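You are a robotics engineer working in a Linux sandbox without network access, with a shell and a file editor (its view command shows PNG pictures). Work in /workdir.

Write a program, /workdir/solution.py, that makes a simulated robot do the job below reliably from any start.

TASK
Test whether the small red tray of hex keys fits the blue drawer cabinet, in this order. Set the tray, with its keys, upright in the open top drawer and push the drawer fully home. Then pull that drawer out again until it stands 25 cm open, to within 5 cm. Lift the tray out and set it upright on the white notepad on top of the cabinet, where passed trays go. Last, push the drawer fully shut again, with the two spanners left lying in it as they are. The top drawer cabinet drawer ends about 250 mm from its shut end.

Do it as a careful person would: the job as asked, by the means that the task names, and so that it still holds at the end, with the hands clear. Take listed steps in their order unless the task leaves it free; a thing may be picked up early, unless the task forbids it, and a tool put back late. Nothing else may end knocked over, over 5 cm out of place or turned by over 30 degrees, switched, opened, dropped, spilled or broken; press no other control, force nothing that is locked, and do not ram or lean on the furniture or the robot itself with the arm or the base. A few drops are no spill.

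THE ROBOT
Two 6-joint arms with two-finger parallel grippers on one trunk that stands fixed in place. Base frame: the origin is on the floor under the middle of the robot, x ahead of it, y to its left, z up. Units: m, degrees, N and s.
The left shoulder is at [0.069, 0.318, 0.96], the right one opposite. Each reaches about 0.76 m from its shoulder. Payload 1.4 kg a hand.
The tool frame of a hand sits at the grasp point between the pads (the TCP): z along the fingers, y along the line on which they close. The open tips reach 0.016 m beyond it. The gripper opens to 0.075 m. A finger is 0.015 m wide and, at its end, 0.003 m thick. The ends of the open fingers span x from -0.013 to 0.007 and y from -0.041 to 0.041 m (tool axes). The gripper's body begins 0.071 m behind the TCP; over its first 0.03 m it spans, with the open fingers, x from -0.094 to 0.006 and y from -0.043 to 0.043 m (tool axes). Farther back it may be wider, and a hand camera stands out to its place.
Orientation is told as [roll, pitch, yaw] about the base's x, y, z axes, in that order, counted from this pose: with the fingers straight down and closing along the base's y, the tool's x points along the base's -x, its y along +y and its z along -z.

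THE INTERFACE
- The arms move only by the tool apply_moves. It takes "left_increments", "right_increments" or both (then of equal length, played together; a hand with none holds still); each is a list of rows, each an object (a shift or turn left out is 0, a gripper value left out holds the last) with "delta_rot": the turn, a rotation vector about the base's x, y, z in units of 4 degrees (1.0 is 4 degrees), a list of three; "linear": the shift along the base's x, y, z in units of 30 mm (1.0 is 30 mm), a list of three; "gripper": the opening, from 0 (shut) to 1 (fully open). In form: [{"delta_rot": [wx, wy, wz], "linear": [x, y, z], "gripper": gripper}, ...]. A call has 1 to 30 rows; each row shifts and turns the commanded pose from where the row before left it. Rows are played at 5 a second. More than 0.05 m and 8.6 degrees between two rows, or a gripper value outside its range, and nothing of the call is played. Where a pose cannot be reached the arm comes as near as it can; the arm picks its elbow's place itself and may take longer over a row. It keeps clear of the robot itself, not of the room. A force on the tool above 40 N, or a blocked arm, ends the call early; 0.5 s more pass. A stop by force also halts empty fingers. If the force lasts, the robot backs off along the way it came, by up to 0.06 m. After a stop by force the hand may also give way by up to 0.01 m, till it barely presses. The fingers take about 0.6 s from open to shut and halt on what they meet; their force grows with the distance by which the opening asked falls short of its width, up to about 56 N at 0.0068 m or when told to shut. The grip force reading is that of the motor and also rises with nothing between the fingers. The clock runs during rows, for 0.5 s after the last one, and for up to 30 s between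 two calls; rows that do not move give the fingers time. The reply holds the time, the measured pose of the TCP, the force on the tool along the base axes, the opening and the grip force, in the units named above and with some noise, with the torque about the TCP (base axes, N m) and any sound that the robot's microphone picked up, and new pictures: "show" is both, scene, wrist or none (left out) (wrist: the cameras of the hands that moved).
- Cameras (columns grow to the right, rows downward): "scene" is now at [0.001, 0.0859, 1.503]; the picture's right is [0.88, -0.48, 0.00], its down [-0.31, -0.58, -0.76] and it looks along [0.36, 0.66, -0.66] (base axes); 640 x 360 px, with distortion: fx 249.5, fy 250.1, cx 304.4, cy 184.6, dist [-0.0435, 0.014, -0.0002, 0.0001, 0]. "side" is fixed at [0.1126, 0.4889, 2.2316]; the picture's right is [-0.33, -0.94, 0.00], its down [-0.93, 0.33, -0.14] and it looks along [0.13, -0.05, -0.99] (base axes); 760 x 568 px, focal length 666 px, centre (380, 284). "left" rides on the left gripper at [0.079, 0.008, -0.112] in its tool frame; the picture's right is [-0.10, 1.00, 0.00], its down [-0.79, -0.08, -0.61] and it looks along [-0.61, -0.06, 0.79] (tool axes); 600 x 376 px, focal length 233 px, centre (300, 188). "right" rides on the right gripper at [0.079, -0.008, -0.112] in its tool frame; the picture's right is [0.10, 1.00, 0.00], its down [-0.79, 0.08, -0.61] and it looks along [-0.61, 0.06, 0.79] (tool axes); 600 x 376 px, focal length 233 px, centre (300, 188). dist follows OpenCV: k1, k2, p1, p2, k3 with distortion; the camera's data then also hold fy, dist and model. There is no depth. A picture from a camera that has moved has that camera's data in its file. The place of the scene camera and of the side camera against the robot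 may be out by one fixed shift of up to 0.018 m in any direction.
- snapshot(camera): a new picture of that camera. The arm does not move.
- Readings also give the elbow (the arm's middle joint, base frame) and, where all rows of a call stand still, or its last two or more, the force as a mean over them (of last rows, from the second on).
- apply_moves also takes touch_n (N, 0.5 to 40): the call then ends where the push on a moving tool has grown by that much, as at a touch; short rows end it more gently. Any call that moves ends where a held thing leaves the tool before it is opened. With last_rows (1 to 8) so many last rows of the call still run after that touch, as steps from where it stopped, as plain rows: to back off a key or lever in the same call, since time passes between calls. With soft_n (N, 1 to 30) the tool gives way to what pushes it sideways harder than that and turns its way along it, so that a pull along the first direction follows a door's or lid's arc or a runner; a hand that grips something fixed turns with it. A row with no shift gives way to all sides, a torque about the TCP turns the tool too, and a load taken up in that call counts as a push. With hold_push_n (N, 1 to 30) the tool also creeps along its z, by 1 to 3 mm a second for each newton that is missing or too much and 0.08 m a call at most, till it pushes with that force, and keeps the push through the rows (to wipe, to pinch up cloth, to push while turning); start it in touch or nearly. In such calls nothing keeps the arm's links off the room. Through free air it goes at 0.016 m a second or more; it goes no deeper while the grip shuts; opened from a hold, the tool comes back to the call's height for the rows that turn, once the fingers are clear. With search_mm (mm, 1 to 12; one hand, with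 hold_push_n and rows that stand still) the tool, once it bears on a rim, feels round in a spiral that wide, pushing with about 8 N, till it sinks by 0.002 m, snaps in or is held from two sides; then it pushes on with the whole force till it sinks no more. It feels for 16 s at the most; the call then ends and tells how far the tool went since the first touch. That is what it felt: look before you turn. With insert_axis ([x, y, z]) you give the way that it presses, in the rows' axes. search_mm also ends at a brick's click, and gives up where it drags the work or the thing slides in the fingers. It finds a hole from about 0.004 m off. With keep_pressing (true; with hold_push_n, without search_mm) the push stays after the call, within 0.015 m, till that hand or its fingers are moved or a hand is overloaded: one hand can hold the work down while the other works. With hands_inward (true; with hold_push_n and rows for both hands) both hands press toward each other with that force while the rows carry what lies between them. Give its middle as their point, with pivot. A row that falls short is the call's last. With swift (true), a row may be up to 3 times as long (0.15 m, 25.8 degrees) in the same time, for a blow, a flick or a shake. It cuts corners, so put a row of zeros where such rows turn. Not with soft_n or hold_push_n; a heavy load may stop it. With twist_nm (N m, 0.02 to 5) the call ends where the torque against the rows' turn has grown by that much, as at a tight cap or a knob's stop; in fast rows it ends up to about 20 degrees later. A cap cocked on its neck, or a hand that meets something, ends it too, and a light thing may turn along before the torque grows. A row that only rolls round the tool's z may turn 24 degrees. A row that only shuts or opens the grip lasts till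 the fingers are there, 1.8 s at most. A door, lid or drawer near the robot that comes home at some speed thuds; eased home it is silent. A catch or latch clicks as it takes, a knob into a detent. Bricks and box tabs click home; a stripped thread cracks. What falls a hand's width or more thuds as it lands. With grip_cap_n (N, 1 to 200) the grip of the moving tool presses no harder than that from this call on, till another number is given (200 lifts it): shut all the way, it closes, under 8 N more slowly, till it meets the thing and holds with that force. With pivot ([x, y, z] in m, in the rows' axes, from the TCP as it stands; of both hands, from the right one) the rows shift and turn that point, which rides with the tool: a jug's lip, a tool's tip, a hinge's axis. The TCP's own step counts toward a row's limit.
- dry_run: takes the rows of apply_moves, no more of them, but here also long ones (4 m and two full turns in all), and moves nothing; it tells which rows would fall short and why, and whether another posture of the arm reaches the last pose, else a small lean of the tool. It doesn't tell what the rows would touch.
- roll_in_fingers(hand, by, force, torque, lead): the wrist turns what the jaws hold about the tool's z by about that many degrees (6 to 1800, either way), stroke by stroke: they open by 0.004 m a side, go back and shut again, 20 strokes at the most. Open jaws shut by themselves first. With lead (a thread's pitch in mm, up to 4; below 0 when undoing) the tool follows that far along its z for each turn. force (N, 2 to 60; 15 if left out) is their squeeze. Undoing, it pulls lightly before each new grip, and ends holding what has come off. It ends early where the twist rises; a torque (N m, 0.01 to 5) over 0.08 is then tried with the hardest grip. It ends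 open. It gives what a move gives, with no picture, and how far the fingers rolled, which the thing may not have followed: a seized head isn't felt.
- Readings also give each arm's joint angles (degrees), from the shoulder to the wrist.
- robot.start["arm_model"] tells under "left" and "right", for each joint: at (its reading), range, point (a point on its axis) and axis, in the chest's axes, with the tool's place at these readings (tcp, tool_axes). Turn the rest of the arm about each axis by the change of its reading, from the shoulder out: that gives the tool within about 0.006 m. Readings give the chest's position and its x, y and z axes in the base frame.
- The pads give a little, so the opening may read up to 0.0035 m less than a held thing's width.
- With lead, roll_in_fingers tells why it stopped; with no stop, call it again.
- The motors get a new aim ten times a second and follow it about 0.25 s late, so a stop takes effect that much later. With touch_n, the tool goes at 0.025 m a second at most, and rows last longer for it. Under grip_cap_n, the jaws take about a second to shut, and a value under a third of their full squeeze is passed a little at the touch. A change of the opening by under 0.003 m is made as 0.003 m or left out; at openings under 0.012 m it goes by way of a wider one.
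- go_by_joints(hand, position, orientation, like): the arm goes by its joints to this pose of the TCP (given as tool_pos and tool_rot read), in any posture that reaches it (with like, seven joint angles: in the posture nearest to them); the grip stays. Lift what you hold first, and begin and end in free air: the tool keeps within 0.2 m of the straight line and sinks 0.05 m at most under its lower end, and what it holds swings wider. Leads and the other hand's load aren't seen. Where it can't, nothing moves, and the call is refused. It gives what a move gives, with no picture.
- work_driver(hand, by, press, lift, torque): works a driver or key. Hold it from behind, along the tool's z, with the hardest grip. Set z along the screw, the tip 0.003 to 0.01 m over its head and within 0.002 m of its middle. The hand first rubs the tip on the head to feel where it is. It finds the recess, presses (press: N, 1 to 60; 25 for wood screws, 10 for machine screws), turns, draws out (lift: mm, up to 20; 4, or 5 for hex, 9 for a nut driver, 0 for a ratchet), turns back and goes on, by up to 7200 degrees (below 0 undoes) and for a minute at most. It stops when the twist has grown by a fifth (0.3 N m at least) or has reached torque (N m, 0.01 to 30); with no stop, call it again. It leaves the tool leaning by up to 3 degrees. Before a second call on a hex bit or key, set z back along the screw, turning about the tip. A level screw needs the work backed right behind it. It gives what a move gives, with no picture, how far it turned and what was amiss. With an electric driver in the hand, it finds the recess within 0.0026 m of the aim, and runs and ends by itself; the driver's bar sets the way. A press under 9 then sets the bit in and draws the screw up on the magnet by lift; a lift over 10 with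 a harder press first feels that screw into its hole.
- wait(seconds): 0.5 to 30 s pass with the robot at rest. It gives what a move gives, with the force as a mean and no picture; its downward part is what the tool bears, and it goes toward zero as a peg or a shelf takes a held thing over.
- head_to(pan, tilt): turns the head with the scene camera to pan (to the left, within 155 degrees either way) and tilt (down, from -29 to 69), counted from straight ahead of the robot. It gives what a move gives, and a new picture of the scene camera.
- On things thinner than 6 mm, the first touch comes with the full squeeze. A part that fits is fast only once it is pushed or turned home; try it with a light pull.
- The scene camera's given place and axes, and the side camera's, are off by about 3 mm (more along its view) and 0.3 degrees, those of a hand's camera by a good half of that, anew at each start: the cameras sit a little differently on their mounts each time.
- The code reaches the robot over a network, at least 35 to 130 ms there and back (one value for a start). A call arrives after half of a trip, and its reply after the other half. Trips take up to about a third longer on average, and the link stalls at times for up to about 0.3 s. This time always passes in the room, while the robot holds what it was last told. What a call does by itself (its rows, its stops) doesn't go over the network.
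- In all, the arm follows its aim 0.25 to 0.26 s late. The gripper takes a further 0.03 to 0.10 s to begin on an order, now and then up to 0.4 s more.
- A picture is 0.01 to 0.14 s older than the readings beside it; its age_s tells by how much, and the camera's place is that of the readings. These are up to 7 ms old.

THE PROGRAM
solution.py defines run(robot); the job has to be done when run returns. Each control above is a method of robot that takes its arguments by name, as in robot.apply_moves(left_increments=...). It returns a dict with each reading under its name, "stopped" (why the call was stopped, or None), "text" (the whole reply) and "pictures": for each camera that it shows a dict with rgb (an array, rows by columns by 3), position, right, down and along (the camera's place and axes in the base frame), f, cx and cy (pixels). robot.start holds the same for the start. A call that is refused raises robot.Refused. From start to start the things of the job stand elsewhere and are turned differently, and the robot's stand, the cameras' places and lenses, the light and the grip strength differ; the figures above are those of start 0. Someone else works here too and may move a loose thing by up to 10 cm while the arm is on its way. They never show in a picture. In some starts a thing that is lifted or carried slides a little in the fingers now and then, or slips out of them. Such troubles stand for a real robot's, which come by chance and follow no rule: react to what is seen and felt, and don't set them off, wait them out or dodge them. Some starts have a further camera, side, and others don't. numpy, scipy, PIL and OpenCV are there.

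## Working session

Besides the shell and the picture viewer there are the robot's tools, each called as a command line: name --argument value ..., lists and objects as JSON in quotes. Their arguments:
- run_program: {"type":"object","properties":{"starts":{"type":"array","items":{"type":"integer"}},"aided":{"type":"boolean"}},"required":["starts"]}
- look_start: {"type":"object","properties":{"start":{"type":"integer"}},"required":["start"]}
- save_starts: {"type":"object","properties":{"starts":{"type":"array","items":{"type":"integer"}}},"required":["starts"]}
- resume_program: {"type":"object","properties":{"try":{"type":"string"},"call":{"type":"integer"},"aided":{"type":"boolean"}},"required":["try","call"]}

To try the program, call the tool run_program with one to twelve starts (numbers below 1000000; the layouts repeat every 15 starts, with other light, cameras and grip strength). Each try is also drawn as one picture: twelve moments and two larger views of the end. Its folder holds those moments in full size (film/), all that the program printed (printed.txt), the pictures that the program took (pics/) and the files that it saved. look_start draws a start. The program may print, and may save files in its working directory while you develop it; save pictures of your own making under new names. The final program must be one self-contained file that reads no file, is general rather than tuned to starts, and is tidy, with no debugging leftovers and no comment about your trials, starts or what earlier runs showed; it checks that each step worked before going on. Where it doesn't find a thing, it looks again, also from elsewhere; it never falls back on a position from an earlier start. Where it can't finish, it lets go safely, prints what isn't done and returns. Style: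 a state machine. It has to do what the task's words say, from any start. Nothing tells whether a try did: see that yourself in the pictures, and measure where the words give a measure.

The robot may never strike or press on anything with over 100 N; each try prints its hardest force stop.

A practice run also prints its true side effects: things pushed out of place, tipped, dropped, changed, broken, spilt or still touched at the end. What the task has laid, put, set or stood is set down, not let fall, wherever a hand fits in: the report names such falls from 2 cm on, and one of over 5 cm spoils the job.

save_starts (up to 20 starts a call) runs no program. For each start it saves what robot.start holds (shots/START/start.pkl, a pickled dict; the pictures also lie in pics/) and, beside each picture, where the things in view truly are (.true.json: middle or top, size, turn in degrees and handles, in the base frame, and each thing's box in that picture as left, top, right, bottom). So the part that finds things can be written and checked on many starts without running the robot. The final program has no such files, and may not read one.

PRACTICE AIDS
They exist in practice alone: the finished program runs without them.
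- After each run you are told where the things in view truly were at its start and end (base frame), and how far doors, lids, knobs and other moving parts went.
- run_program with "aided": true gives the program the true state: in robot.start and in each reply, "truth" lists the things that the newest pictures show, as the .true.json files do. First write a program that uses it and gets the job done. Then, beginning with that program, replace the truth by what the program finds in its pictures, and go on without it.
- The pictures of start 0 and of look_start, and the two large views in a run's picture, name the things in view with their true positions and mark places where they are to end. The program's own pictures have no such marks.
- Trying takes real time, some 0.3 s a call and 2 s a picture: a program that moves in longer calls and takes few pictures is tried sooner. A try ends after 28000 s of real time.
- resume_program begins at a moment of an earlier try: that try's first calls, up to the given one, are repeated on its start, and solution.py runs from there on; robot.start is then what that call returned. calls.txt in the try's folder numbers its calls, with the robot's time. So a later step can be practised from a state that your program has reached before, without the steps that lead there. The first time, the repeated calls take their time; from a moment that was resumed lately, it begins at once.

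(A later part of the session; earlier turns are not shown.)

```bash
cd /workdir && ls && wc -l src/*.py dev/*.py && cat build.sh && cat src/d_plan.py
```

```text
__pycache__
build.sh
dev
old
pics
runs
shots
solution.py
src
start0
   215 src/a_geom.py
   270 src/b_kin.py
   387 src/c_see.py
   223 src/d_plan.py
   459 src/e_job.py
    57 dev/bundle.py
    25 dev/common.py
    85 dev/debug.py
    25 dev/e1.py
    60 dev/e2.py
    24 dev/e3.py
    23 dev/e4.py
     7 dev/e5.py
    58 dev/explib.py
    55 dev/faults.py
    41 dev/fit1.py
    91 dev/fitdims.py
    36 dev/kin.py
     9 dev/lag.py
    14 dev/lagscan.py
    30 dev/lib.py
    13 dev/mont.py
    29 dev/ov.py
     7 dev/ovs.py
    18 dev/reach.py
    17 dev/refit.py
     6 dev/sub.py
    12 dev/summ.py
    16 dev/summ2.py
    15 dev/t1.py
    18 dev/t_all.py
    40 dev/t_cover.py
    29 dev/t_far.py
     6 dev/t_first.py
    17 dev/t_keys.py
    19 dev/t_nudge.py
    10 dev/t_open.py
    11 dev/t_pert.py
    42 dev/t_plan.py
    23 dev/t_scene.py
    21 dev/t_shift.py
     8 dev/zoom.py
    10 dev/zoomfit.py
  2581 total
#!/bin/sh
cd /workdir
if [ "$1" = final ]; then cat src/*.py > solution.py; else cat src/*.py dev/debug.py | sed 's/^        shown = all(shares/        _D["shares"] = shares\n&/' > solution.py
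if [ -n "$1" ]; then echo "FAULT = '$*'.split()" >> solution.py; cat dev/faults.py >> solution.py; fi; fi
python -m py_compile solution.py && wc -l solution.py
# ---------------------------------------------------------------------------------------------------------
# Planning. A grip is the tool's pose in the tray's frame, with the fingers leaning along the tray's x or y.
# ---------------------------------------------------------------------------------------------------------
HALF_TURNS = flat(0, 0, 0, np.array([0, 180]))
GRIP_HEIGHT, PINCH_HEIGHT = 0.004, 0.0095
LEANS = (10, 25, 35, 43, 50)
CARRY_Z = PAD_Z + 0.022
HOVER = (0.035, 0.025)
RAIL_BITE, STAND_OFF, PULLED = 0.022, 0.022, TEST_OPENING + 0.012
PUSH_HEIGHT, RUN_UP, ON_PAD = 0.008, 0.012, 0.018


def width_grips():
    """Grips across the tray's width, and how much each one adds to the reach of upright fingers."""
    back, lean = grid((0.0, 0.022, 0.04), LEANS)
    return hand_pose(FINGER_CORNER, vector(-back, 0, GRIP_HEIGHT), 0, lean), back + 0.0045 * lean


def wall_grips():
    """Pinches of an end wall or a side wall."""
    x, y = (TRAY[:2] - TRAY_WALL) / 2
    spots = [(side * x, -0.01, 90) for side in (-1, 1)] + [(-0.035, side * y, 0) for side in (-1, 1)]
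    return np.array([hand_pose(FINGER_CORNER, [along, across, PINCH_HEIGHT], heading, lean)
                     for along, across, heading in spots for lean in LEANS])


Hold = collections.namedtuple("Hold", "grips gap width lift")
ACROSS, PINCH = Hold(width_grips()[0], FULL_GAP, TRAY[1], 0.02), Hold(wall_grips(), 0.018, TRAY_WALL, 0.003)


def within_pad(pad, points):
    """How far points lie within the notepad's edge, as seen from above."""
    return (PAD[:2] / 2 - np.abs(apply(invert(pad), points)[..., :2])).min(-1)


def borne_by_pad(pad, trays):
    """How much of the end of trays, the one along their x, lies over the notepad."""
    far_end = apply(trays, vector(TRAY[0] / 2 - 0.006, np.linspace(-0.022, 0.022, 5), 0))
    return (within_pad(pad, far_end) > 0).mean(-1)


def resting(tray, boxes):
    """The tray as it comes to lie on the boxes under it: as low as they let its middle sink."""
    points, above = tray_points(-0.003, cell=0.005), levelled(tray, tray[2, 3] + 0.02)
    depths = np.min([box.hit(apply(above, points), -UP) for box in boxes], axis=0).clip(max=1)
    a, b, z = linprog([0, 0, 1], -(points + UP), depths.clip(max=depths.min() + 0.03), bounds=(None, None)).x
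    return above @ frame(z * UP, turn(1, -np.degrees(np.arctan(a))) @ turn(0, np.degrees(np.arctan(b))))


def raised(tools, tray_z, heights):
    return np.stack([shifted(tools, (z - tray_z) * UP) for z in heights], -3)


def comfort(ease, room):
    """Higher is better; minus infinity where the arm cannot reach or has no room. A nearly straight arm is unsteady."""
    score = np.minimum(ease, 0.02) + 4 * np.minimum(ease, 0.014) + 2 * np.minimum(room, 0.016)
    return np.where((ease > 0.004) & (room > 0.005), score, -np.inf)


def grip_comfort(arm, boxes, trays, hold=ACROSS, top=CARRY_Z):
    """For each tray pose and grip, how well the hand can come down to the tray and lift it to a height."""
    tools, z = trays[..., None, :, :] @ hold.grips, trays[..., 2, 3].mean()
    lifted = raised(tools, z, np.linspace(z, top, 2 if top - z < 0.05 else 5))
    return comfort(*arm.margins(np.concatenate([lifted, backed(tools, *HOVER)[..., None, :, :]], -3), boxes, hold.gap))


def first_carry(arm, boxes, scores, tray, goals, hold, height):
    """The grip and goal of the best-scored (half turn, goal, grip) whose way across is free too."""
    goals = np.broadcast_to(goals, scores.shape[:2] + (4, 4))
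    for index in np.argsort(-scores, axis=None)[:60]:
        half, goal, grip = np.unravel_index(index, scores.shape)
        if not np.isfinite(scores[half, goal, grip]):
            break
        ends = levelled(tray @ HALF_TURNS[half], height), at_height(goals[half, goal], height)
        way = blend(*(end @ hold.grips[grip] for end in ends), 10)
        if np.isfinite(comfort(*arm.margins(way[None], boxes, hold.gap))[0]):
            return HALF_TURNS[half] @ hold.grips[grip], goals[half, goal] @ HALF_TURNS[half]
    return None


def within_drawer(trays, drawer):
    """Whether trays lie in the part of the drawer that stands out, with room for the fingers round them."""
    x, y, _ = np.moveaxis(apply(invert(drawer) @ trays, tray_points(0.018)), -1, 0)
    return ((np.abs(x) < INSIDE_HALF) & (y > FRONT_THICK + 0.01) & (y < TEST_OPENING)).all(1)


def on_bare_top(trays, cabinet, pad):
    x, y, _ = np.moveaxis(apply(invert(cabinet) @ trays, tray_points(0.012)), -1, 0)
    apart = distance_to(pad_boxes(pad), apply(trays, tray_points()))
    return ((np.abs(x) < HALF_WIDTH - RIM) & (y > 0) & (y < DEPTH) & (apart > 0.015)).all(1)


def places_in_drawer(arm, boxes, drawer, clutter):
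    """Bare spots of the drawer and their worth for each grip. The best let the tray be taken out with a long reach."""
    x, y, yaw = grid(np.arange(-0.24, 0.25, 0.015), np.arange(0.06, TEST_OPENING - 0.04, 0.015), np.arange(0, 360, 10))
    spots = drawer @ flat(x, y, FLOOR_Z, yaw)
    spots = spots[np.abs(wrap(yaw_of(spots) - bearing(place_of(spots) - arm.base))) < 50]
    spots = spots[within_drawer(spots, drawer)]
    busy = clutter(apply(spots, np.vstack([tray_points(0.015), tray_points()[:35] - [0.06, 0, 0]]))).mean(1)
    spots, busy = spots[busy < busy.min() + 0.03], busy[busy < busy.min() + 0.03]
    there = grip_comfort(arm, boxes, spots)
    return spots, there + ((there + width_grips()[1]).max(1) - 2 * busy)[:, None]


def places_at_pad(arm, boxes, pad, grips=ACROSS.grips):
    """Places on or short of the notepad's middle, with the tray pointing at it, and their worth for each grip.

    The tray's far end has to be borne by the notepad. Raising that end lets the hand lean, and so reach, farther."""
    straight, half = bearing(place_of(pad) - arm.base), TRAY[0] / 2
    yaw, short, rise = grid(straight + np.arange(-40, 41, 5), np.arange(0, 0.15, 0.004), (0, 5))
    near_ends = flat(pad[0, 3], pad[1, 3], PAD_Z, yaw) @ frame(vector(-short - half, 0, 0), turn(1, -rise))
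    goals = near_ends @ frame([half, 0, 0])
    borne = np.where(short < 0.03, 1, borne_by_pad(pad, goals))
    teetering = np.abs(within_pad(pad, place_of(goals))) < 0.008
    askew = np.abs(wrap(yaw - yaw_of(pad) - 90, 180))
    cost = 3 * short + 0.02 * rise + 0.0002 * askew + 0.1 * teetering - 0.03 * borne
    goals, cost = goals[borne > 0.5], cost[borne > 0.5]
    ease, room = arm.margins(raised(goals[:, None] @ grips, PAD_Z, (PAD_Z, CARRY_Z)), boxes)
    worth = comfort(ease - 0.002, room) - cost[:, None]
    if not np.isfinite(worth.max()):
        raise Trouble("the notepad is out of reach")
    return goals, worth


def plan_carry(arm, boxes, tray, goals, worth):
    """A grip across the tray's width and the best of some places for it; None where no grip serves at both ends."""
    scores = grip_comfort(arm, boxes, tray @ HALF_TURNS)[:, None] + worth + 0.15 * ACROSS.grips[:, 0, 3]
    scores -= 0.04 * length(place_of(goals) - place_of(tray))[:, None]
    return first_carry(arm, boxes, scores, tray, goals, ACROSS, CARRY_Z)


def plan_turning(arm, boxes, tray, cost_of, onward):
    """A hold, a grip and a nearby place where the tray lies well for a grip that has a worth onward."""
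    x, y, yaw = grid(np.arange(-5, 6) * 0.02, np.arange(-5, 6) * 0.02, np.arange(-75, 76, 15))
    goals = flat(tray[0, 3] + x, tray[1, 3] + y, TOP_Z if tray[2, 3] > BEAM_Z else FLOOR_Z, yaw_of(tray) + yaw)
    effort = 0.1 * np.hypot(x, y) + 0.0001 * np.abs(yaw)
    cost = np.where(effort > 0, cost_of(goals) + effort, np.inf)
    goals, cost = goals[np.isfinite(cost)] @ HALF_TURNS[:, None], cost[np.isfinite(cost)]
    if len(cost):
        worth = 2 * (grip_comfort(arm, boxes, goals) + onward).max((0, 2)) - cost
        best = np.argsort(-worth)[:300]
        for hold in (ACROSS, PINCH):
            top = tray[2, 3] + hold.lift
            scores = grip_comfort(arm, boxes, tray @ HALF_TURNS, hold, top)[:, None] + worth[best, None]
            scores += grip_comfort(arm, boxes, goals[:, best], hold, top)
            plan = first_carry(arm, boxes, scores, tray, goals[:, best], hold, top)
            if plan is not None:
                return (hold, *plan)
    raise Trouble("the tray is out of reach")


def plan_place(arm, boxes, pad, grip):
    """The best place at the notepad for a tray that is already held."""
    half = HALF_TURNS[int(grip[0, 2] < 0)]
    goals, worth = places_at_pad(arm, boxes, pad, (half @ grip)[None])
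    return goals[worth.argmax()] @ half


def way_to_pad(arm, tray, pad):
    """The tray's frame with x pointing away from the arm, and how far ahead and aside the notepad's middle is."""
    tray = tray @ HALF_TURNS[int(dot(tray[:3, 0], place_of(tray) - arm.base) < 0)]
    return (tray, *place_of(invert(tray) @ pad)[:2])


def plan_stroke(arm, tray, pad, short):
    """Where the fingertips start and end the next push on the tray, and where they will be after the last one."""
    tray, ahead, aside = way_to_pad(arm, tray, pad)
    steer, left = np.clip(aside / max(ahead, 0.02), -0.4, 0.4), max(ahead - short, 0)
    contact = np.array([-TRAY[0] / 2, -0.06 * steer, PUSH_HEIGHT])
    stroke = apply(tray, contact + np.outer([-RUN_UP, min(left, 0.03), left], unit(np.array([1, steer, 0]))))
    stroke[2, 2] = PAD_Z + PUSH_HEIGHT
    return stroke


def plan_nudge(arm, boxes, tray, pad):
    """The turn of the shut hand that pushes the tray best, and how far short of the notepad's middle it must stop."""
    aside, lean, roll = (values[:, None] for values in grid((-15, 0, 15), (45, 52, 58, 63, 67), (-90, 90)))
    for short in np.arange(0, 0.05, 0.005):
        stroke = plan_stroke(arm, tray, pad, short)
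        tools = hand_pose(FINGER_END, stroke, bearing(stroke[1] - stroke[0]) + aside, lean, roll)
        turning = np.abs(arm.inverse(tools[:, 0])[:, 5] - arm.q[5])
        scores = comfort(*arm.margins(tools, boxes, 0.0)) - 0.0005 * np.abs(aside[:, 0]) - 0.0001 * turning
        if np.isfinite(scores.max()):
            return tools[scores.argmax(), 0, :3, :3], short
    raise Trouble("the notepad is out of reach")


def plan_parking(arm, boxes, cabinet, eye):
    """The posture in which the arm hides the least of the cabinet's top and drawer from the head."""
    postures = np.array([[swing, *fold, 0, 0] for swing in range(-130, 131, 10) for fold in FOLDS])
    postures = postures[arm.clearance(postures, boxes) > 0.04]
    x, y = grid(np.linspace(-HALF_WIDTH, HALF_WIDTH, 9), np.linspace(-0.3, DEPTH, 9))
    sights = unit(apply(cabinet, vector(x, y, np.where(y < 0, SIDE_Z, TOP_Z))) - eye)
    centres, radii = arm.balls(postures, FULL_GAP)
    hidden = (length(np.cross((centres - eye)[:, :, None], sights)) < radii[:, None] + 0.03).any(1).mean(1)
    return postures[(hidden + 0.0004 * np.abs(postures[:, 0] - yaw_of(cabinet) - 90) + 0.0001 * postures[:, 1]).argmin()]


def plan_survey(arm, boxes, view, mount, points):
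    """The posture, with the elbow well bent, in which the hand's camera looks down best on these points."""
    swings = bearing(points.mean(0) - arm.base) + np.arange(-20, 21, 10)
    postures = np.transpose(grid(swings, range(-40, 41, 10), range(60, 121, 15), range(10, 71, 15), 0, 0))
    postures = postures[arm.clearance(postures, boxes) > 0.05]
    cameras = arm.forward(postures) @ mount
    steepness = unit(place_of(cameras)[:, None] - points)[..., 2]
    return postures[(view.shows(view.project(points, cameras)) * steepness).mean(1).argmax()]


def plan_drawer_hand(arm, boxes, cabinet, opening):
    """The pose, in the drawer's frame, of the level hand with its fingertips at the face of the rail."""
    x, aside, roll = grid(np.arange(-0.24, 0.25, 0.03), np.arange(-45, 46, 5), (-90, 90))
    tools = hand_pose(FINGER_END, vector(x, -RAIL_OUT, np.mean(RAIL_Z)), 90 + aside, 90, roll)
    stages = np.stack([shifted(tools, [0, y, 0]) for y in (RAIL_BITE, -STAND_OFF)], 1)
    scores = -0.0008 * np.abs(aside) - 0.03 * np.abs(x)
    for out in np.linspace(0, max(opening, PULLED), 3):
        drawer = cabinet @ frame([0, -out, 0])
        ease, room = arm.margins(drawer @ stages, boxes + drawer_boxes(drawer))
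        scores = scores + comfort(ease - 0.004, room - 0.002)
    if not np.isfinite(scores.max()):
        raise Trouble("the drawer's rail is out of reach")
    return tools[scores.argmax()]
```

```bash
cd /workdir && cat src/e_job.py
```

```text
# ---------------------------------------------------------------------------------------------------------
# The job
# ---------------------------------------------------------------------------------------------------------
class State(enum.Enum):
    FOLD = "fold the arms"
    LOOK = "find the cabinet, the tray and the notepad"
    STOW = "set the tray in the drawer"
    PUSH = "push the drawer home"
    PULL = "pull the drawer out"
    PASS = "set the tray on the notepad"
    NUDGE = "slide the tray to the notepad's middle"
    DONE = "done"


class Job:
    """Every action leads back to LOOK, which checks what was achieved and chooses what comes next."""

    MOST_TRIES = 7
    HEAD_SWEEP = [(pan, 38) for pan in (0, 55, -55, 110, -110)]

    def __init__(self, robot):
        self.robot, self.belief = robot, Belief()
        self.arms = [Arm(robot, side) for side in ("left", "right")]
        self.arm = None
        self.mount = self.gaze = self.eye = None
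        self.clutter = self.taken = None
        self.stowed = self.tested = self.reopened = self.passed = self.slipped = False
        self.tolerance = ON_PAD
        self.tries = dict.fromkeys(State, 0)

    def run(self):
        actions = {State.FOLD: self.fold, State.LOOK: self.look, State.STOW: self.stow, State.PUSH: self.push,
                   State.PULL: self.pull, State.PASS: self.pass_tray, State.NUDGE: self.nudge}
        state = State.FOLD
        while state is not State.DONE:
            self.tries[state] += 1
            if self.tries[state] > self.MOST_TRIES:
                print(f"Could not {state.value}. Not done: {'; '.join(self.steps_left())}.")
                return
            try:
                state = actions[state]() or State.LOOK
            except (Trouble, self.robot.Refused) as trouble:
                print(f"While trying to {state.value}: {trouble}.")
                self.let_go()
                state = State.LOOK
        print("Done: the tray fits the drawer and stands on the notepad, and the drawer is shut.")

    # What is known

    def steps_left(self):
        steps = [("setting the tray in the drawer", self.stowed or self.tested), ("pushing it home", self.tested),
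                 ("pulling the drawer out", self.reopened), ("setting the tray on the notepad", self.passed),
                 ("shutting the drawer", False)]
        return [step for step, done in steps if not done]

    @property
    def opening(self):
        return -(invert(self.belief.pose("cabinet")) @ self.belief.pose("drawer"))[1, 3]

    def obstacles(self, *names):
        idle = [Box(flat(*arm.base, arm.q[0]), [-0.22, -0.06, -0.1], [0.24, 0.06, 0.4])
                for arm in self.arms if arm is not self.arm]
        return TRUNK + idle + self.belief.boxes("cabinet", *names) + room_boxes(self.belief.pose("cabinet"))

    def round_tray(self):
        """What the hand has to keep clear of while it handles the tray."""
        return self.obstacles("drawer", "pad") + rim_boxes(self.belief.pose("drawer"))

    def off_middle(self):
        """How far from the notepad's middle the tray stands; infinite where the notepad alone does not bear it."""
        tray, pad = place_of(self.belief.pose("tray")), self.belief.pose("pad")
        return length((tray - place_of(pad))[:2]) if within_pad(pad, [tray])[0] > 0.015 else np.inf

    def lay_drawer(self, opening, spread):
        self.belief.put("drawer", frame([0, -opening, 0]), [0, spread, 0, 0, 0, 0])

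    def lay_tray(self, pose, spread, turn_spread, askew=False):
        """Believes the tray to lie at about this place, on whatever bears it there, or askew on something unknown."""
        boxes = self.belief.boxes("cabinet", "drawer", "pad")
        nearby = [resting(shifted(pose, turn(2, way) @ [spread, 0, 0]), boxes) for way in range(0, 360, 90)]
        pose = resting(pose, boxes)
        unsure = length(rotation_between(pose, np.array(nearby))).max()
        rocking = 0.25 if unsure < 0.1 else 1.5 + 0.3 * unsure
        if askew:
            pose, rocking = shifted(pose, 0.005 * UP), 5.0
        self.belief.holding = False
        self.belief.put("tray", pose, [spread, spread, 0.001 * rocking, rocking, rocking, turn_spread])

    # Looking

    def hand_view(self):
        """A picture of the hand's camera, and a function that fits the belief to it and tells if parts were found."""
        arm, belief = self.arm, self.belief
        view = View(self.robot.snapshot(camera=arm.side)["pictures"][arm.side])
        tool = view.pose @ invert(self.mount)
        for points in (finger_points(arm.gap, 1), finger_points(arm.gap, -1), palm_points(arm.gap)):
            view.hide(apply(tool, points), 2)
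        belief.note_motion()

        def shows(*names):
            found = belief.fit(view, lambda x: belief.tool(x) @ self.mount @ belief.deviation("lens", x), names)
            arm.error = belief.arm_error(belief.mean)
            return found

        return view, shows

    def hand_look(self, *names):
        """Corrects the belief, and with it the arm's posture, by the hand's camera, which has to show these parts."""
        _, shows = self.hand_view()
        if shows(*names):
            return
        if "tray" in names:
            self.lay_tray(self.belief.pose("tray"), 0.005, 3, askew=True)
        if not shows(*names):
            raise Trouble(f"the hand's camera does not show the {' and the '.join(names or ['cabinet'])} as expected")

    def head_view(self, pan_tilt=None):
        """The same for the head's camera."""
        reply = self.robot.head_to(pan=pan_tilt[0], tilt=pan_tilt[1]) if pan_tilt else self.robot.snapshot(camera="scene")
        view = View(reply["pictures"]["scene"])
        given = view.pose
        for arm in self.arms:
            tool, joints, motor = arm.chain(arm.q)
            for link in zip(joints, joints[1:] + [motor]):
                view.hide(np.array(link), 0.045 * view.focal[0] / length(link[1] - place_of(given)))
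            hand = [palm_points(arm.gap), HAND_BALLS[:, :3], finger_points(arm.gap, 1), finger_points(arm.gap, -1)]
            view.hide(np.vstack([motor, apply(tool, np.vstack(hand))]), 8)
        view.pose = self.belief.head_camera(given, self.belief.mean)
        return view, lambda *names: self.belief.fit(view, lambda x: self.belief.head_camera(given, x), names)

    def find_cabinet(self):
        """Searches with the head, and notes how it is turned to face the cabinet."""
        for pan_tilt in [None] + self.HEAD_SWEEP:
            view, _ = self.head_view(pan_tilt)
            cabinet = search_cabinet(view)
            if cabinet is None:
                continue
            sight = apply(cabinet, [[0.05, 0, TOP_Z]])[0] - place_of(view.pose)
            self.gaze = np.array([bearing(sight), np.degrees(np.arcsin(-unit(sight)[2]))])
            view, shows = self.head_view(self.gaze.tolist())
            self.eye = place_of(view.pose)
            self.belief.put("cabinet", cabinet, [0.03, 0.03, 0, 0, 0, 3])
            self.lay_drawer(search_opening(view, cabinet) or 0.0, 0.02)
            if shows("cabinet"):
                return
            self.belief.anchors.clear()
        raise Trouble("the cabinet is not in sight")

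    def surveys(self):
        """Views of the cabinet: by the head, by the head turned a little, then by the hand over the drawer and top."""
        arm, cabinet = self.arm, self.belief.pose("cabinet")
        arm.travel(plan_parking(arm, self.obstacles(), cabinet, self.eye), self.obstacles("drawer", "pad", "tray"))
        for change in ([0, 0], [12, -8]):
            yield self.head_view((self.gaze + change).tolist())
        for ys, z in (((-TEST_OPENING, 0), FLOOR_Z), ((0, DEPTH), TOP_Z)):
            points = apply(cabinet, vector(*grid(np.linspace(-0.3, 0.3, 9), np.linspace(*ys, 7)), z))
            points, boxes = points[length(points - arm.base) < 0.8], self.obstacles("drawer", "pad", "tray")
            arm.travel(plan_survey(arm, boxes, self.hand_view()[0], self.mount, points), boxes)
            yield self.hand_view()

    def find_drawer(self, view, shows):
        """Measures the drawer's opening and, the first time that it stands open, notes what lies in it."""
        belief, former = self.belief, self.opening
        found = search_opening(view, belief.pose("cabinet"))
        if found is None:
            return False
        self.lay_drawer(found, 0.01)
        if not shows("drawer"):
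            self.lay_drawer(former, 0.02)
            return False
        if self.clutter is None and self.opening > TEST_OPENING - 0.05:
            self.clutter = clutter_map(view, belief.pose("drawer"), belief.boxes("cabinet", "drawer"))
        return True

    def find_pad(self, view, shows):
        """Searches a view for the notepad, and else tries its former place. Tells whether it shows."""
        belief = self.belief
        belief.forget("pad")
        for pose in (search_pad(view, belief.pose("cabinet")), belief.former.get("pad")):
            if pose is not None:
                belief.put("pad", pose, [0.008, 0.008, 0, 0, 0, 5])
                if shows("pad"):
                    return True
                del belief.anchors["pad"]
        return False

    def find_tray(self, view, shows):
        """The same for the tray, which has to be upright and to hold its keys."""
        belief = self.belief
        belief.forget("tray")
        found = search_tray(view, belief.pose("cabinet"), belief.boxes())
        for pose, askew in ((found, False), (belief.former.get("tray"), False), (found, True)):
            if pose is not None:
                self.lay_tray(pose, 0.008, 5, askew)
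                if shows("tray") and keys_show(view, belief.pose("tray")):
                    return True
                del belief.anchors["tray"]
        return False

    def find_missing(self, view, shows, missing):
        """Strikes off the missing things that a view shows. A tray on the notepad hides it and stands higher."""
        belief, finders = self.belief, {"drawer": self.find_drawer, "pad": self.find_pad, "tray": self.find_tray}
        for name in missing - {"drawer"}:
            belief.forget(name)
        shows("cabinet")
        for name in ("drawer", "pad", "tray", "pad", "tray"):
            if name in missing and finders[name](view, shows):
                missing.remove(name)
                if name == "pad" and "tray" not in missing:
                    if within_pad(belief.pose("pad"), apply(belief.pose("tray"), tray_points())).max() > 0:
                        missing.add("tray")

    # Moving

    def check_hold(self, width):
        if abs(self.arm.gap - width) > 0.008 or self.arm.gap < 0.0005:
            raise Trouble("the fingers do not hold the tray")

    def take(self, grip, hold):
        """Comes down to the tray, looking at each stage, and grips it."""
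        arm, belief = self.arm, self.belief
        arm.set_gap(hold.gap)
        arm.travel(arm.inverse(backed(belief.pose("tray") @ grip, *HOVER)), self.obstacles("drawer", "pad", "tray"))
        for back, up in (HOVER, (0.012, 0.016), (0, 0)):
            for _ in range(4):
                arm.settle(backed(belief.pose("tray") @ grip, back, up))
                belief.loosen("tray", [0.002, 0.002, 0, 0, 0, 1])
                self.hand_look("tray")
                miss = place_of(invert(backed(belief.pose("tray") @ grip, back, up)) @ arm.pose)
                if back == HOVER[0] or (abs(miss[1]) < 0.002 and length(miss) < 0.003):
                    break
        if length(miss) > 0.006:
            raise Trouble("the fingers do not get round the tray")
        held = invert(arm.pose) @ belief.pose("tray")
        arm.set_gap(0.0)
        self.check_hold(hold.width)
        self.taken = grip, belief.pose("tray")
        belief.put("tray", held, [0.002, 0.002, 0.002, 1, 2, 2])
        belief.holding = True

    def hold_over(self, place, grip):
        """Brings the held tray over a place and looks at it. Gives the grip as it now is, for the tray may slide."""
        arm, belief = self.arm, self.belief
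        hanging = (arm.pose @ invert(grip))[2, 3] - apply(belief.pose("tray"), tray_points())[:, 2].min()
        over = shifted(place, max(hanging - 0.003, 0) * UP) @ grip
        arm.glide(over)
        arm.settle(over, within=0.003)
        self.check_hold(ACROSS.width)
        belief.loosen("tray", [0.003, 0.002, 0.002, 1, 3, 1])
        self.hand_view()[1]("tray")
        seen = invert(belief.pose("tray")) @ arm.pose
        swivel = bearing(seen[:3, 1]) - bearing(grip[:3, 1])
        return frame(apply(seen, [FINGER_CORNER])[0], turn(2, swivel) @ grip[:3, :3]) @ frame(-FINGER_CORNER)

    def carry(self, grip, goal):
        """Lifts the tray and carries it across till it is over a goal. Gives the grip as it then is."""
        grip = self.hold_over(levelled(self.belief.pose("tray"), CARRY_Z), grip)
        return self.hold_over(at_height(goal, CARRY_Z), grip)

    def set_down(self, grip, goal):
        """Lowers the tray till it is borne, opens the fingers and takes the hand away."""
        arm = self.arm
        if self.belief.pose("tray")[2, 3] - goal[2, 3] > 0.06:
            grip = self.hold_over(shifted(goal, 0.02 * UP), grip)
        arm.glide(shifted(goal @ grip, -0.005 * UP), speed=0.02)
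        self.release()

    def release(self):
        arm, tray = self.arm, self.belief.pose("tray")
        arm.set_gap(ACROSS.gap if arm.gap > 0.03 else PINCH.gap)
        self.lay_tray(tray, 0.005, 3)
        self.slipped = False
        arm.glide(backed(arm.pose, 0.01, 0.02), backed(arm.pose, *HOVER), speed=0.04)

    def put_back(self):
        grip, origin = self.taken
        self.set_down(self.carry(grip, origin), origin)

    def lower_here(self):
        self.arm.press_on(-0.015 * UP, most=15)
        self.release()

    def let_go(self):
        """After trouble: sets down a tray that is still held, opens the fingers and backs away."""
        arm, belief = self.arm, self.belief
        if arm is None:
            return
        for way in (self.put_back, self.lower_here) if arm.gap > 0.03 else (self.lower_here,):
            if belief.holding and arm.gripping:
                with contextlib.suppress(Trouble, self.robot.Refused):
                    way()
        if belief.holding:
            self.lay_tray(belief.pose("tray"), 0.02, 10)
            self.slipped = True
        with contextlib.suppress(Trouble, self.robot.Refused):
            if arm.gripping:
                arm.set_gap(min(FULL_GAP, arm.gap + 0.02))
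            arm.glide(backed(arm.pose, 0.03), speed=0.04)

    # The states

    def fold(self):
        """Lifts each hand straight out of whatever it hangs in, then draws it in."""
        for arm in self.arms:
            lifts = [shifted(arm.pose, height * UP) for height in np.arange(0.02, 0.12, 0.01)]
            arm.glide(max((pose for pose in lifts if arm.ease(pose) > 0.008), key=lambda pose: pose[2, 3], default=arm.pose))
            drawn_in = FOLDED + arm.q * [1, 0, 0, 0, 0, 0]
            aside = FOLDED + [np.sign(arm.base[1]) * 50, 0, 0, 0, 0, 0]
            arm.follow(np.vstack([np.linspace(arm.q, drawn_in, 20), np.linspace(drawn_in, aside, 20)]), speed=0.17)

    def look(self):
        belief = self.belief
        if self.arm is None:
            self.find_cabinet()
            middle = apply(belief.pose("cabinet"), [[0.1, 0.1, TOP_Z]])[0]
            self.arm = belief.arm = min(self.arms, key=lambda arm: length(arm.base - middle))
            self.arm.error = belief.arm_error(belief.mean)
            self.mount = (invert(Arm(self.robot, self.arm.side).read_pose)
                          @ camera_pose(self.robot.start["pictures"][self.arm.side]))
        missing = {"drawer", "pad", "tray"}
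        for view, shows in self.surveys():
            self.find_missing(view, shows, missing)
            if not missing or (missing == {"tray"} and self.stowed and self.opening < TEST_OPENING - 0.05):
                self.tries[State.LOOK] = 0
                return self.next_state()
        raise Trouble(f"the {' and the '.join(sorted(missing))} cannot be seen")

    def next_state(self):
        shut, open_enough = self.opening < 0.004, -0.006 < self.opening - TEST_OPENING < 0.04
        if "tray" in self.belief.anchors:
            self.stowed = self.belief.pose("tray")[2, 3] < BEAM_Z
        if not self.tested:
            if self.slipped or not self.stowed:
                return State.STOW if self.opening > TEST_OPENING - 0.015 else State.PULL
            if not shut:
                return State.PUSH
            self.tested = True
        self.reopened |= open_enough
        if not self.reopened or (self.stowed and not open_enough):
            return State.PULL
        off = np.inf if self.stowed else self.off_middle()
        self.passed = off < np.inf
        if off < self.tolerance:
            self.tolerance = np.inf
            return State.DONE if shut else State.PUSH
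        if self.passed:
            self.tolerance += ON_PAD / 2  # Each correction that is needed makes the next one less urgent.
        tray, ahead, aside = way_to_pad(self.arm, self.belief.pose("tray"), self.belief.pose("pad"))
        mounted = self.passed or (tray[2, 3] > TOP_Z + 0.002 and borne_by_pad(self.belief.pose("pad"), tray) > 0)
        return State.NUDGE if mounted and abs(aside) < 0.4 * ahead + 0.008 else State.PASS

    def turn_tray(self, onward):
        """Moves and turns the tray a little, to where the hand can take it with a grip that serves onward."""
        belief = self.belief

        def cost_of(goals):
            if self.stowed:
                busy = self.clutter(apply(goals, tray_points(0.015))).mean(1)
                return np.where(within_drawer(goals, belief.pose("drawer")), 4 * busy, np.inf)
            return np.where(on_bare_top(goals, belief.pose("cabinet"), belief.pose("pad")), 0, np.inf)

        hold, grip, goal = plan_turning(self.arm, self.round_tray(), belief.pose("tray"), cost_of, onward)
        self.take(grip, hold)
        z = belief.pose("tray")[2, 3] + hold.lift
        self.arm.glide(levelled(belief.pose("tray"), z) @ grip, levelled(goal, z) @ grip, speed=0.03)
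        self.set_down(grip, goal)

    def stow(self):
        belief = self.belief
        goals, worth = places_in_drawer(self.arm, self.round_tray(), belief.pose("drawer"), self.clutter)
        plan = plan_carry(self.arm, self.round_tray(), belief.pose("tray"), goals, worth)
        if plan is None:
            return self.turn_tray(worth.max(0))
        grip, goal = plan
        self.take(grip, ACROSS)
        self.set_down(self.carry(grip, goal), goal)

    def face_rail(self, gap):
        """Brings the hand before the drawer's rail. Gives its pose at the rail's face and the way into the cabinet."""
        arm, belief = self.arm, self.belief
        at_rail = plan_drawer_hand(arm, self.obstacles(), belief.pose("cabinet"), self.opening)
        before = shifted(at_rail, [0, -STAND_OFF, 0])
        arm.set_gap(gap)
        arm.travel(arm.inverse(belief.pose("drawer") @ before), self.obstacles("drawer", "pad", "tray"))
        self.hand_look()
        arm.settle(belief.pose("drawer") @ before, within=0.002)
        self.hand_look()
        return belief.pose("drawer") @ at_rail, belief.pose("cabinet")[:3, 1]

    def slid_drawer(self, opening):
        self.lay_drawer(opening, 0.02)
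        if self.stowed:
            self.belief.forget("tray")

    def push(self):
        arm = self.arm
        at_rail, inward = self.face_rail(0.0)
        home = shifted(at_rail, self.opening * inward)
        arm.glide(at_rail, speed=0.03)
        self.slid_drawer(0.0)
        arm.glide(home, speed=0.06)
        arm.press_on(0.007 * inward, most=6)
        arm.glide(shifted(home, -1.5 * STAND_OFF * inward), speed=0.05)

    def pull(self):
        arm = self.arm
        at_rail, inward = self.face_rail(FULL_GAP)
        arm.settle(shifted(at_rail, RAIL_BITE * inward), within=0.003)
        arm.set_gap(0.0)
        if abs(arm.gap - np.ptp(RAIL_Z)) > 0.008:
            raise Trouble("the fingers do not hold the rail")
        goal = shifted(arm.pose, (self.opening - PULLED) * inward)
        self.slid_drawer(PULLED)
        arm.glide(goal, speed=0.06)
        arm.settle(goal, within=0.005)
        arm.set_gap(FULL_GAP)
        arm.glide(shifted(arm.pose, -(RAIL_BITE + STAND_OFF) * inward), speed=0.05)

    def pass_tray(self):
        belief = self.belief
        goals, worth = places_at_pad(self.arm, self.round_tray(), belief.pose("pad"))
        plan = plan_carry(self.arm, self.round_tray(), belief.pose("tray"), goals, worth)
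        if plan is None:
            return self.turn_tray(worth.max(0))
        grip, goal = plan
        self.take(grip, ACROSS)
        grip = self.carry(grip, goal)
        view, shows = self.hand_view()
        if not shows("pad") and (self.find_pad(view, shows) or self.find_pad(*self.head_view())):
            goal = plan_place(self.arm, self.round_tray(), belief.pose("pad"), grip)
            grip = self.carry(grip, goal)
        self.set_down(grip, goal)

    def nudge(self):
        """Pushes the tray's near end with the shut fingertips, in short strokes that steer it to the middle."""
        arm, belief = self.arm, self.belief
        axes, short = plan_nudge(arm, self.obstacles("drawer", "pad"), belief.pose("tray"), belief.pose("pad"))
        self.tolerance = max(self.tolerance, ON_PAD + short)
        stroke = plan_stroke(arm, belief.pose("tray"), belief.pose("pad"), short)
        arm.set_gap(0.0)
        for count in range(6):
            start, end, _ = frame(stroke, axes) @ frame(-FINGER_END)
            if count == 0:
                arm.travel(arm.inverse(backed(start, 0.02, 0.02)), self.obstacles("drawer", "pad", "tray"))
            else:
                arm.settle(start)
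                arm.glide(end, speed=0.02)
                arm.glide(backed(arm.pose, 0.006, 0.012), backed(arm.pose, 0.02, 0.012), speed=0.04)
                way = stroke[1] - stroke[0]
                self.lay_tray(shifted(belief.pose("tray"), way - RUN_UP * unit(way)), 0.006, 5)
            belief.loosen("pad", [0.001, 0.001, 0, 0, 0, 0.5])
            self.hand_look("tray", "pad")
            stroke = plan_stroke(arm, belief.pose("tray"), belief.pose("pad"), short)
            if length(stroke[1] - stroke[0]) < RUN_UP + 0.008:
                break


def run(robot):
    Job(robot).run()
```

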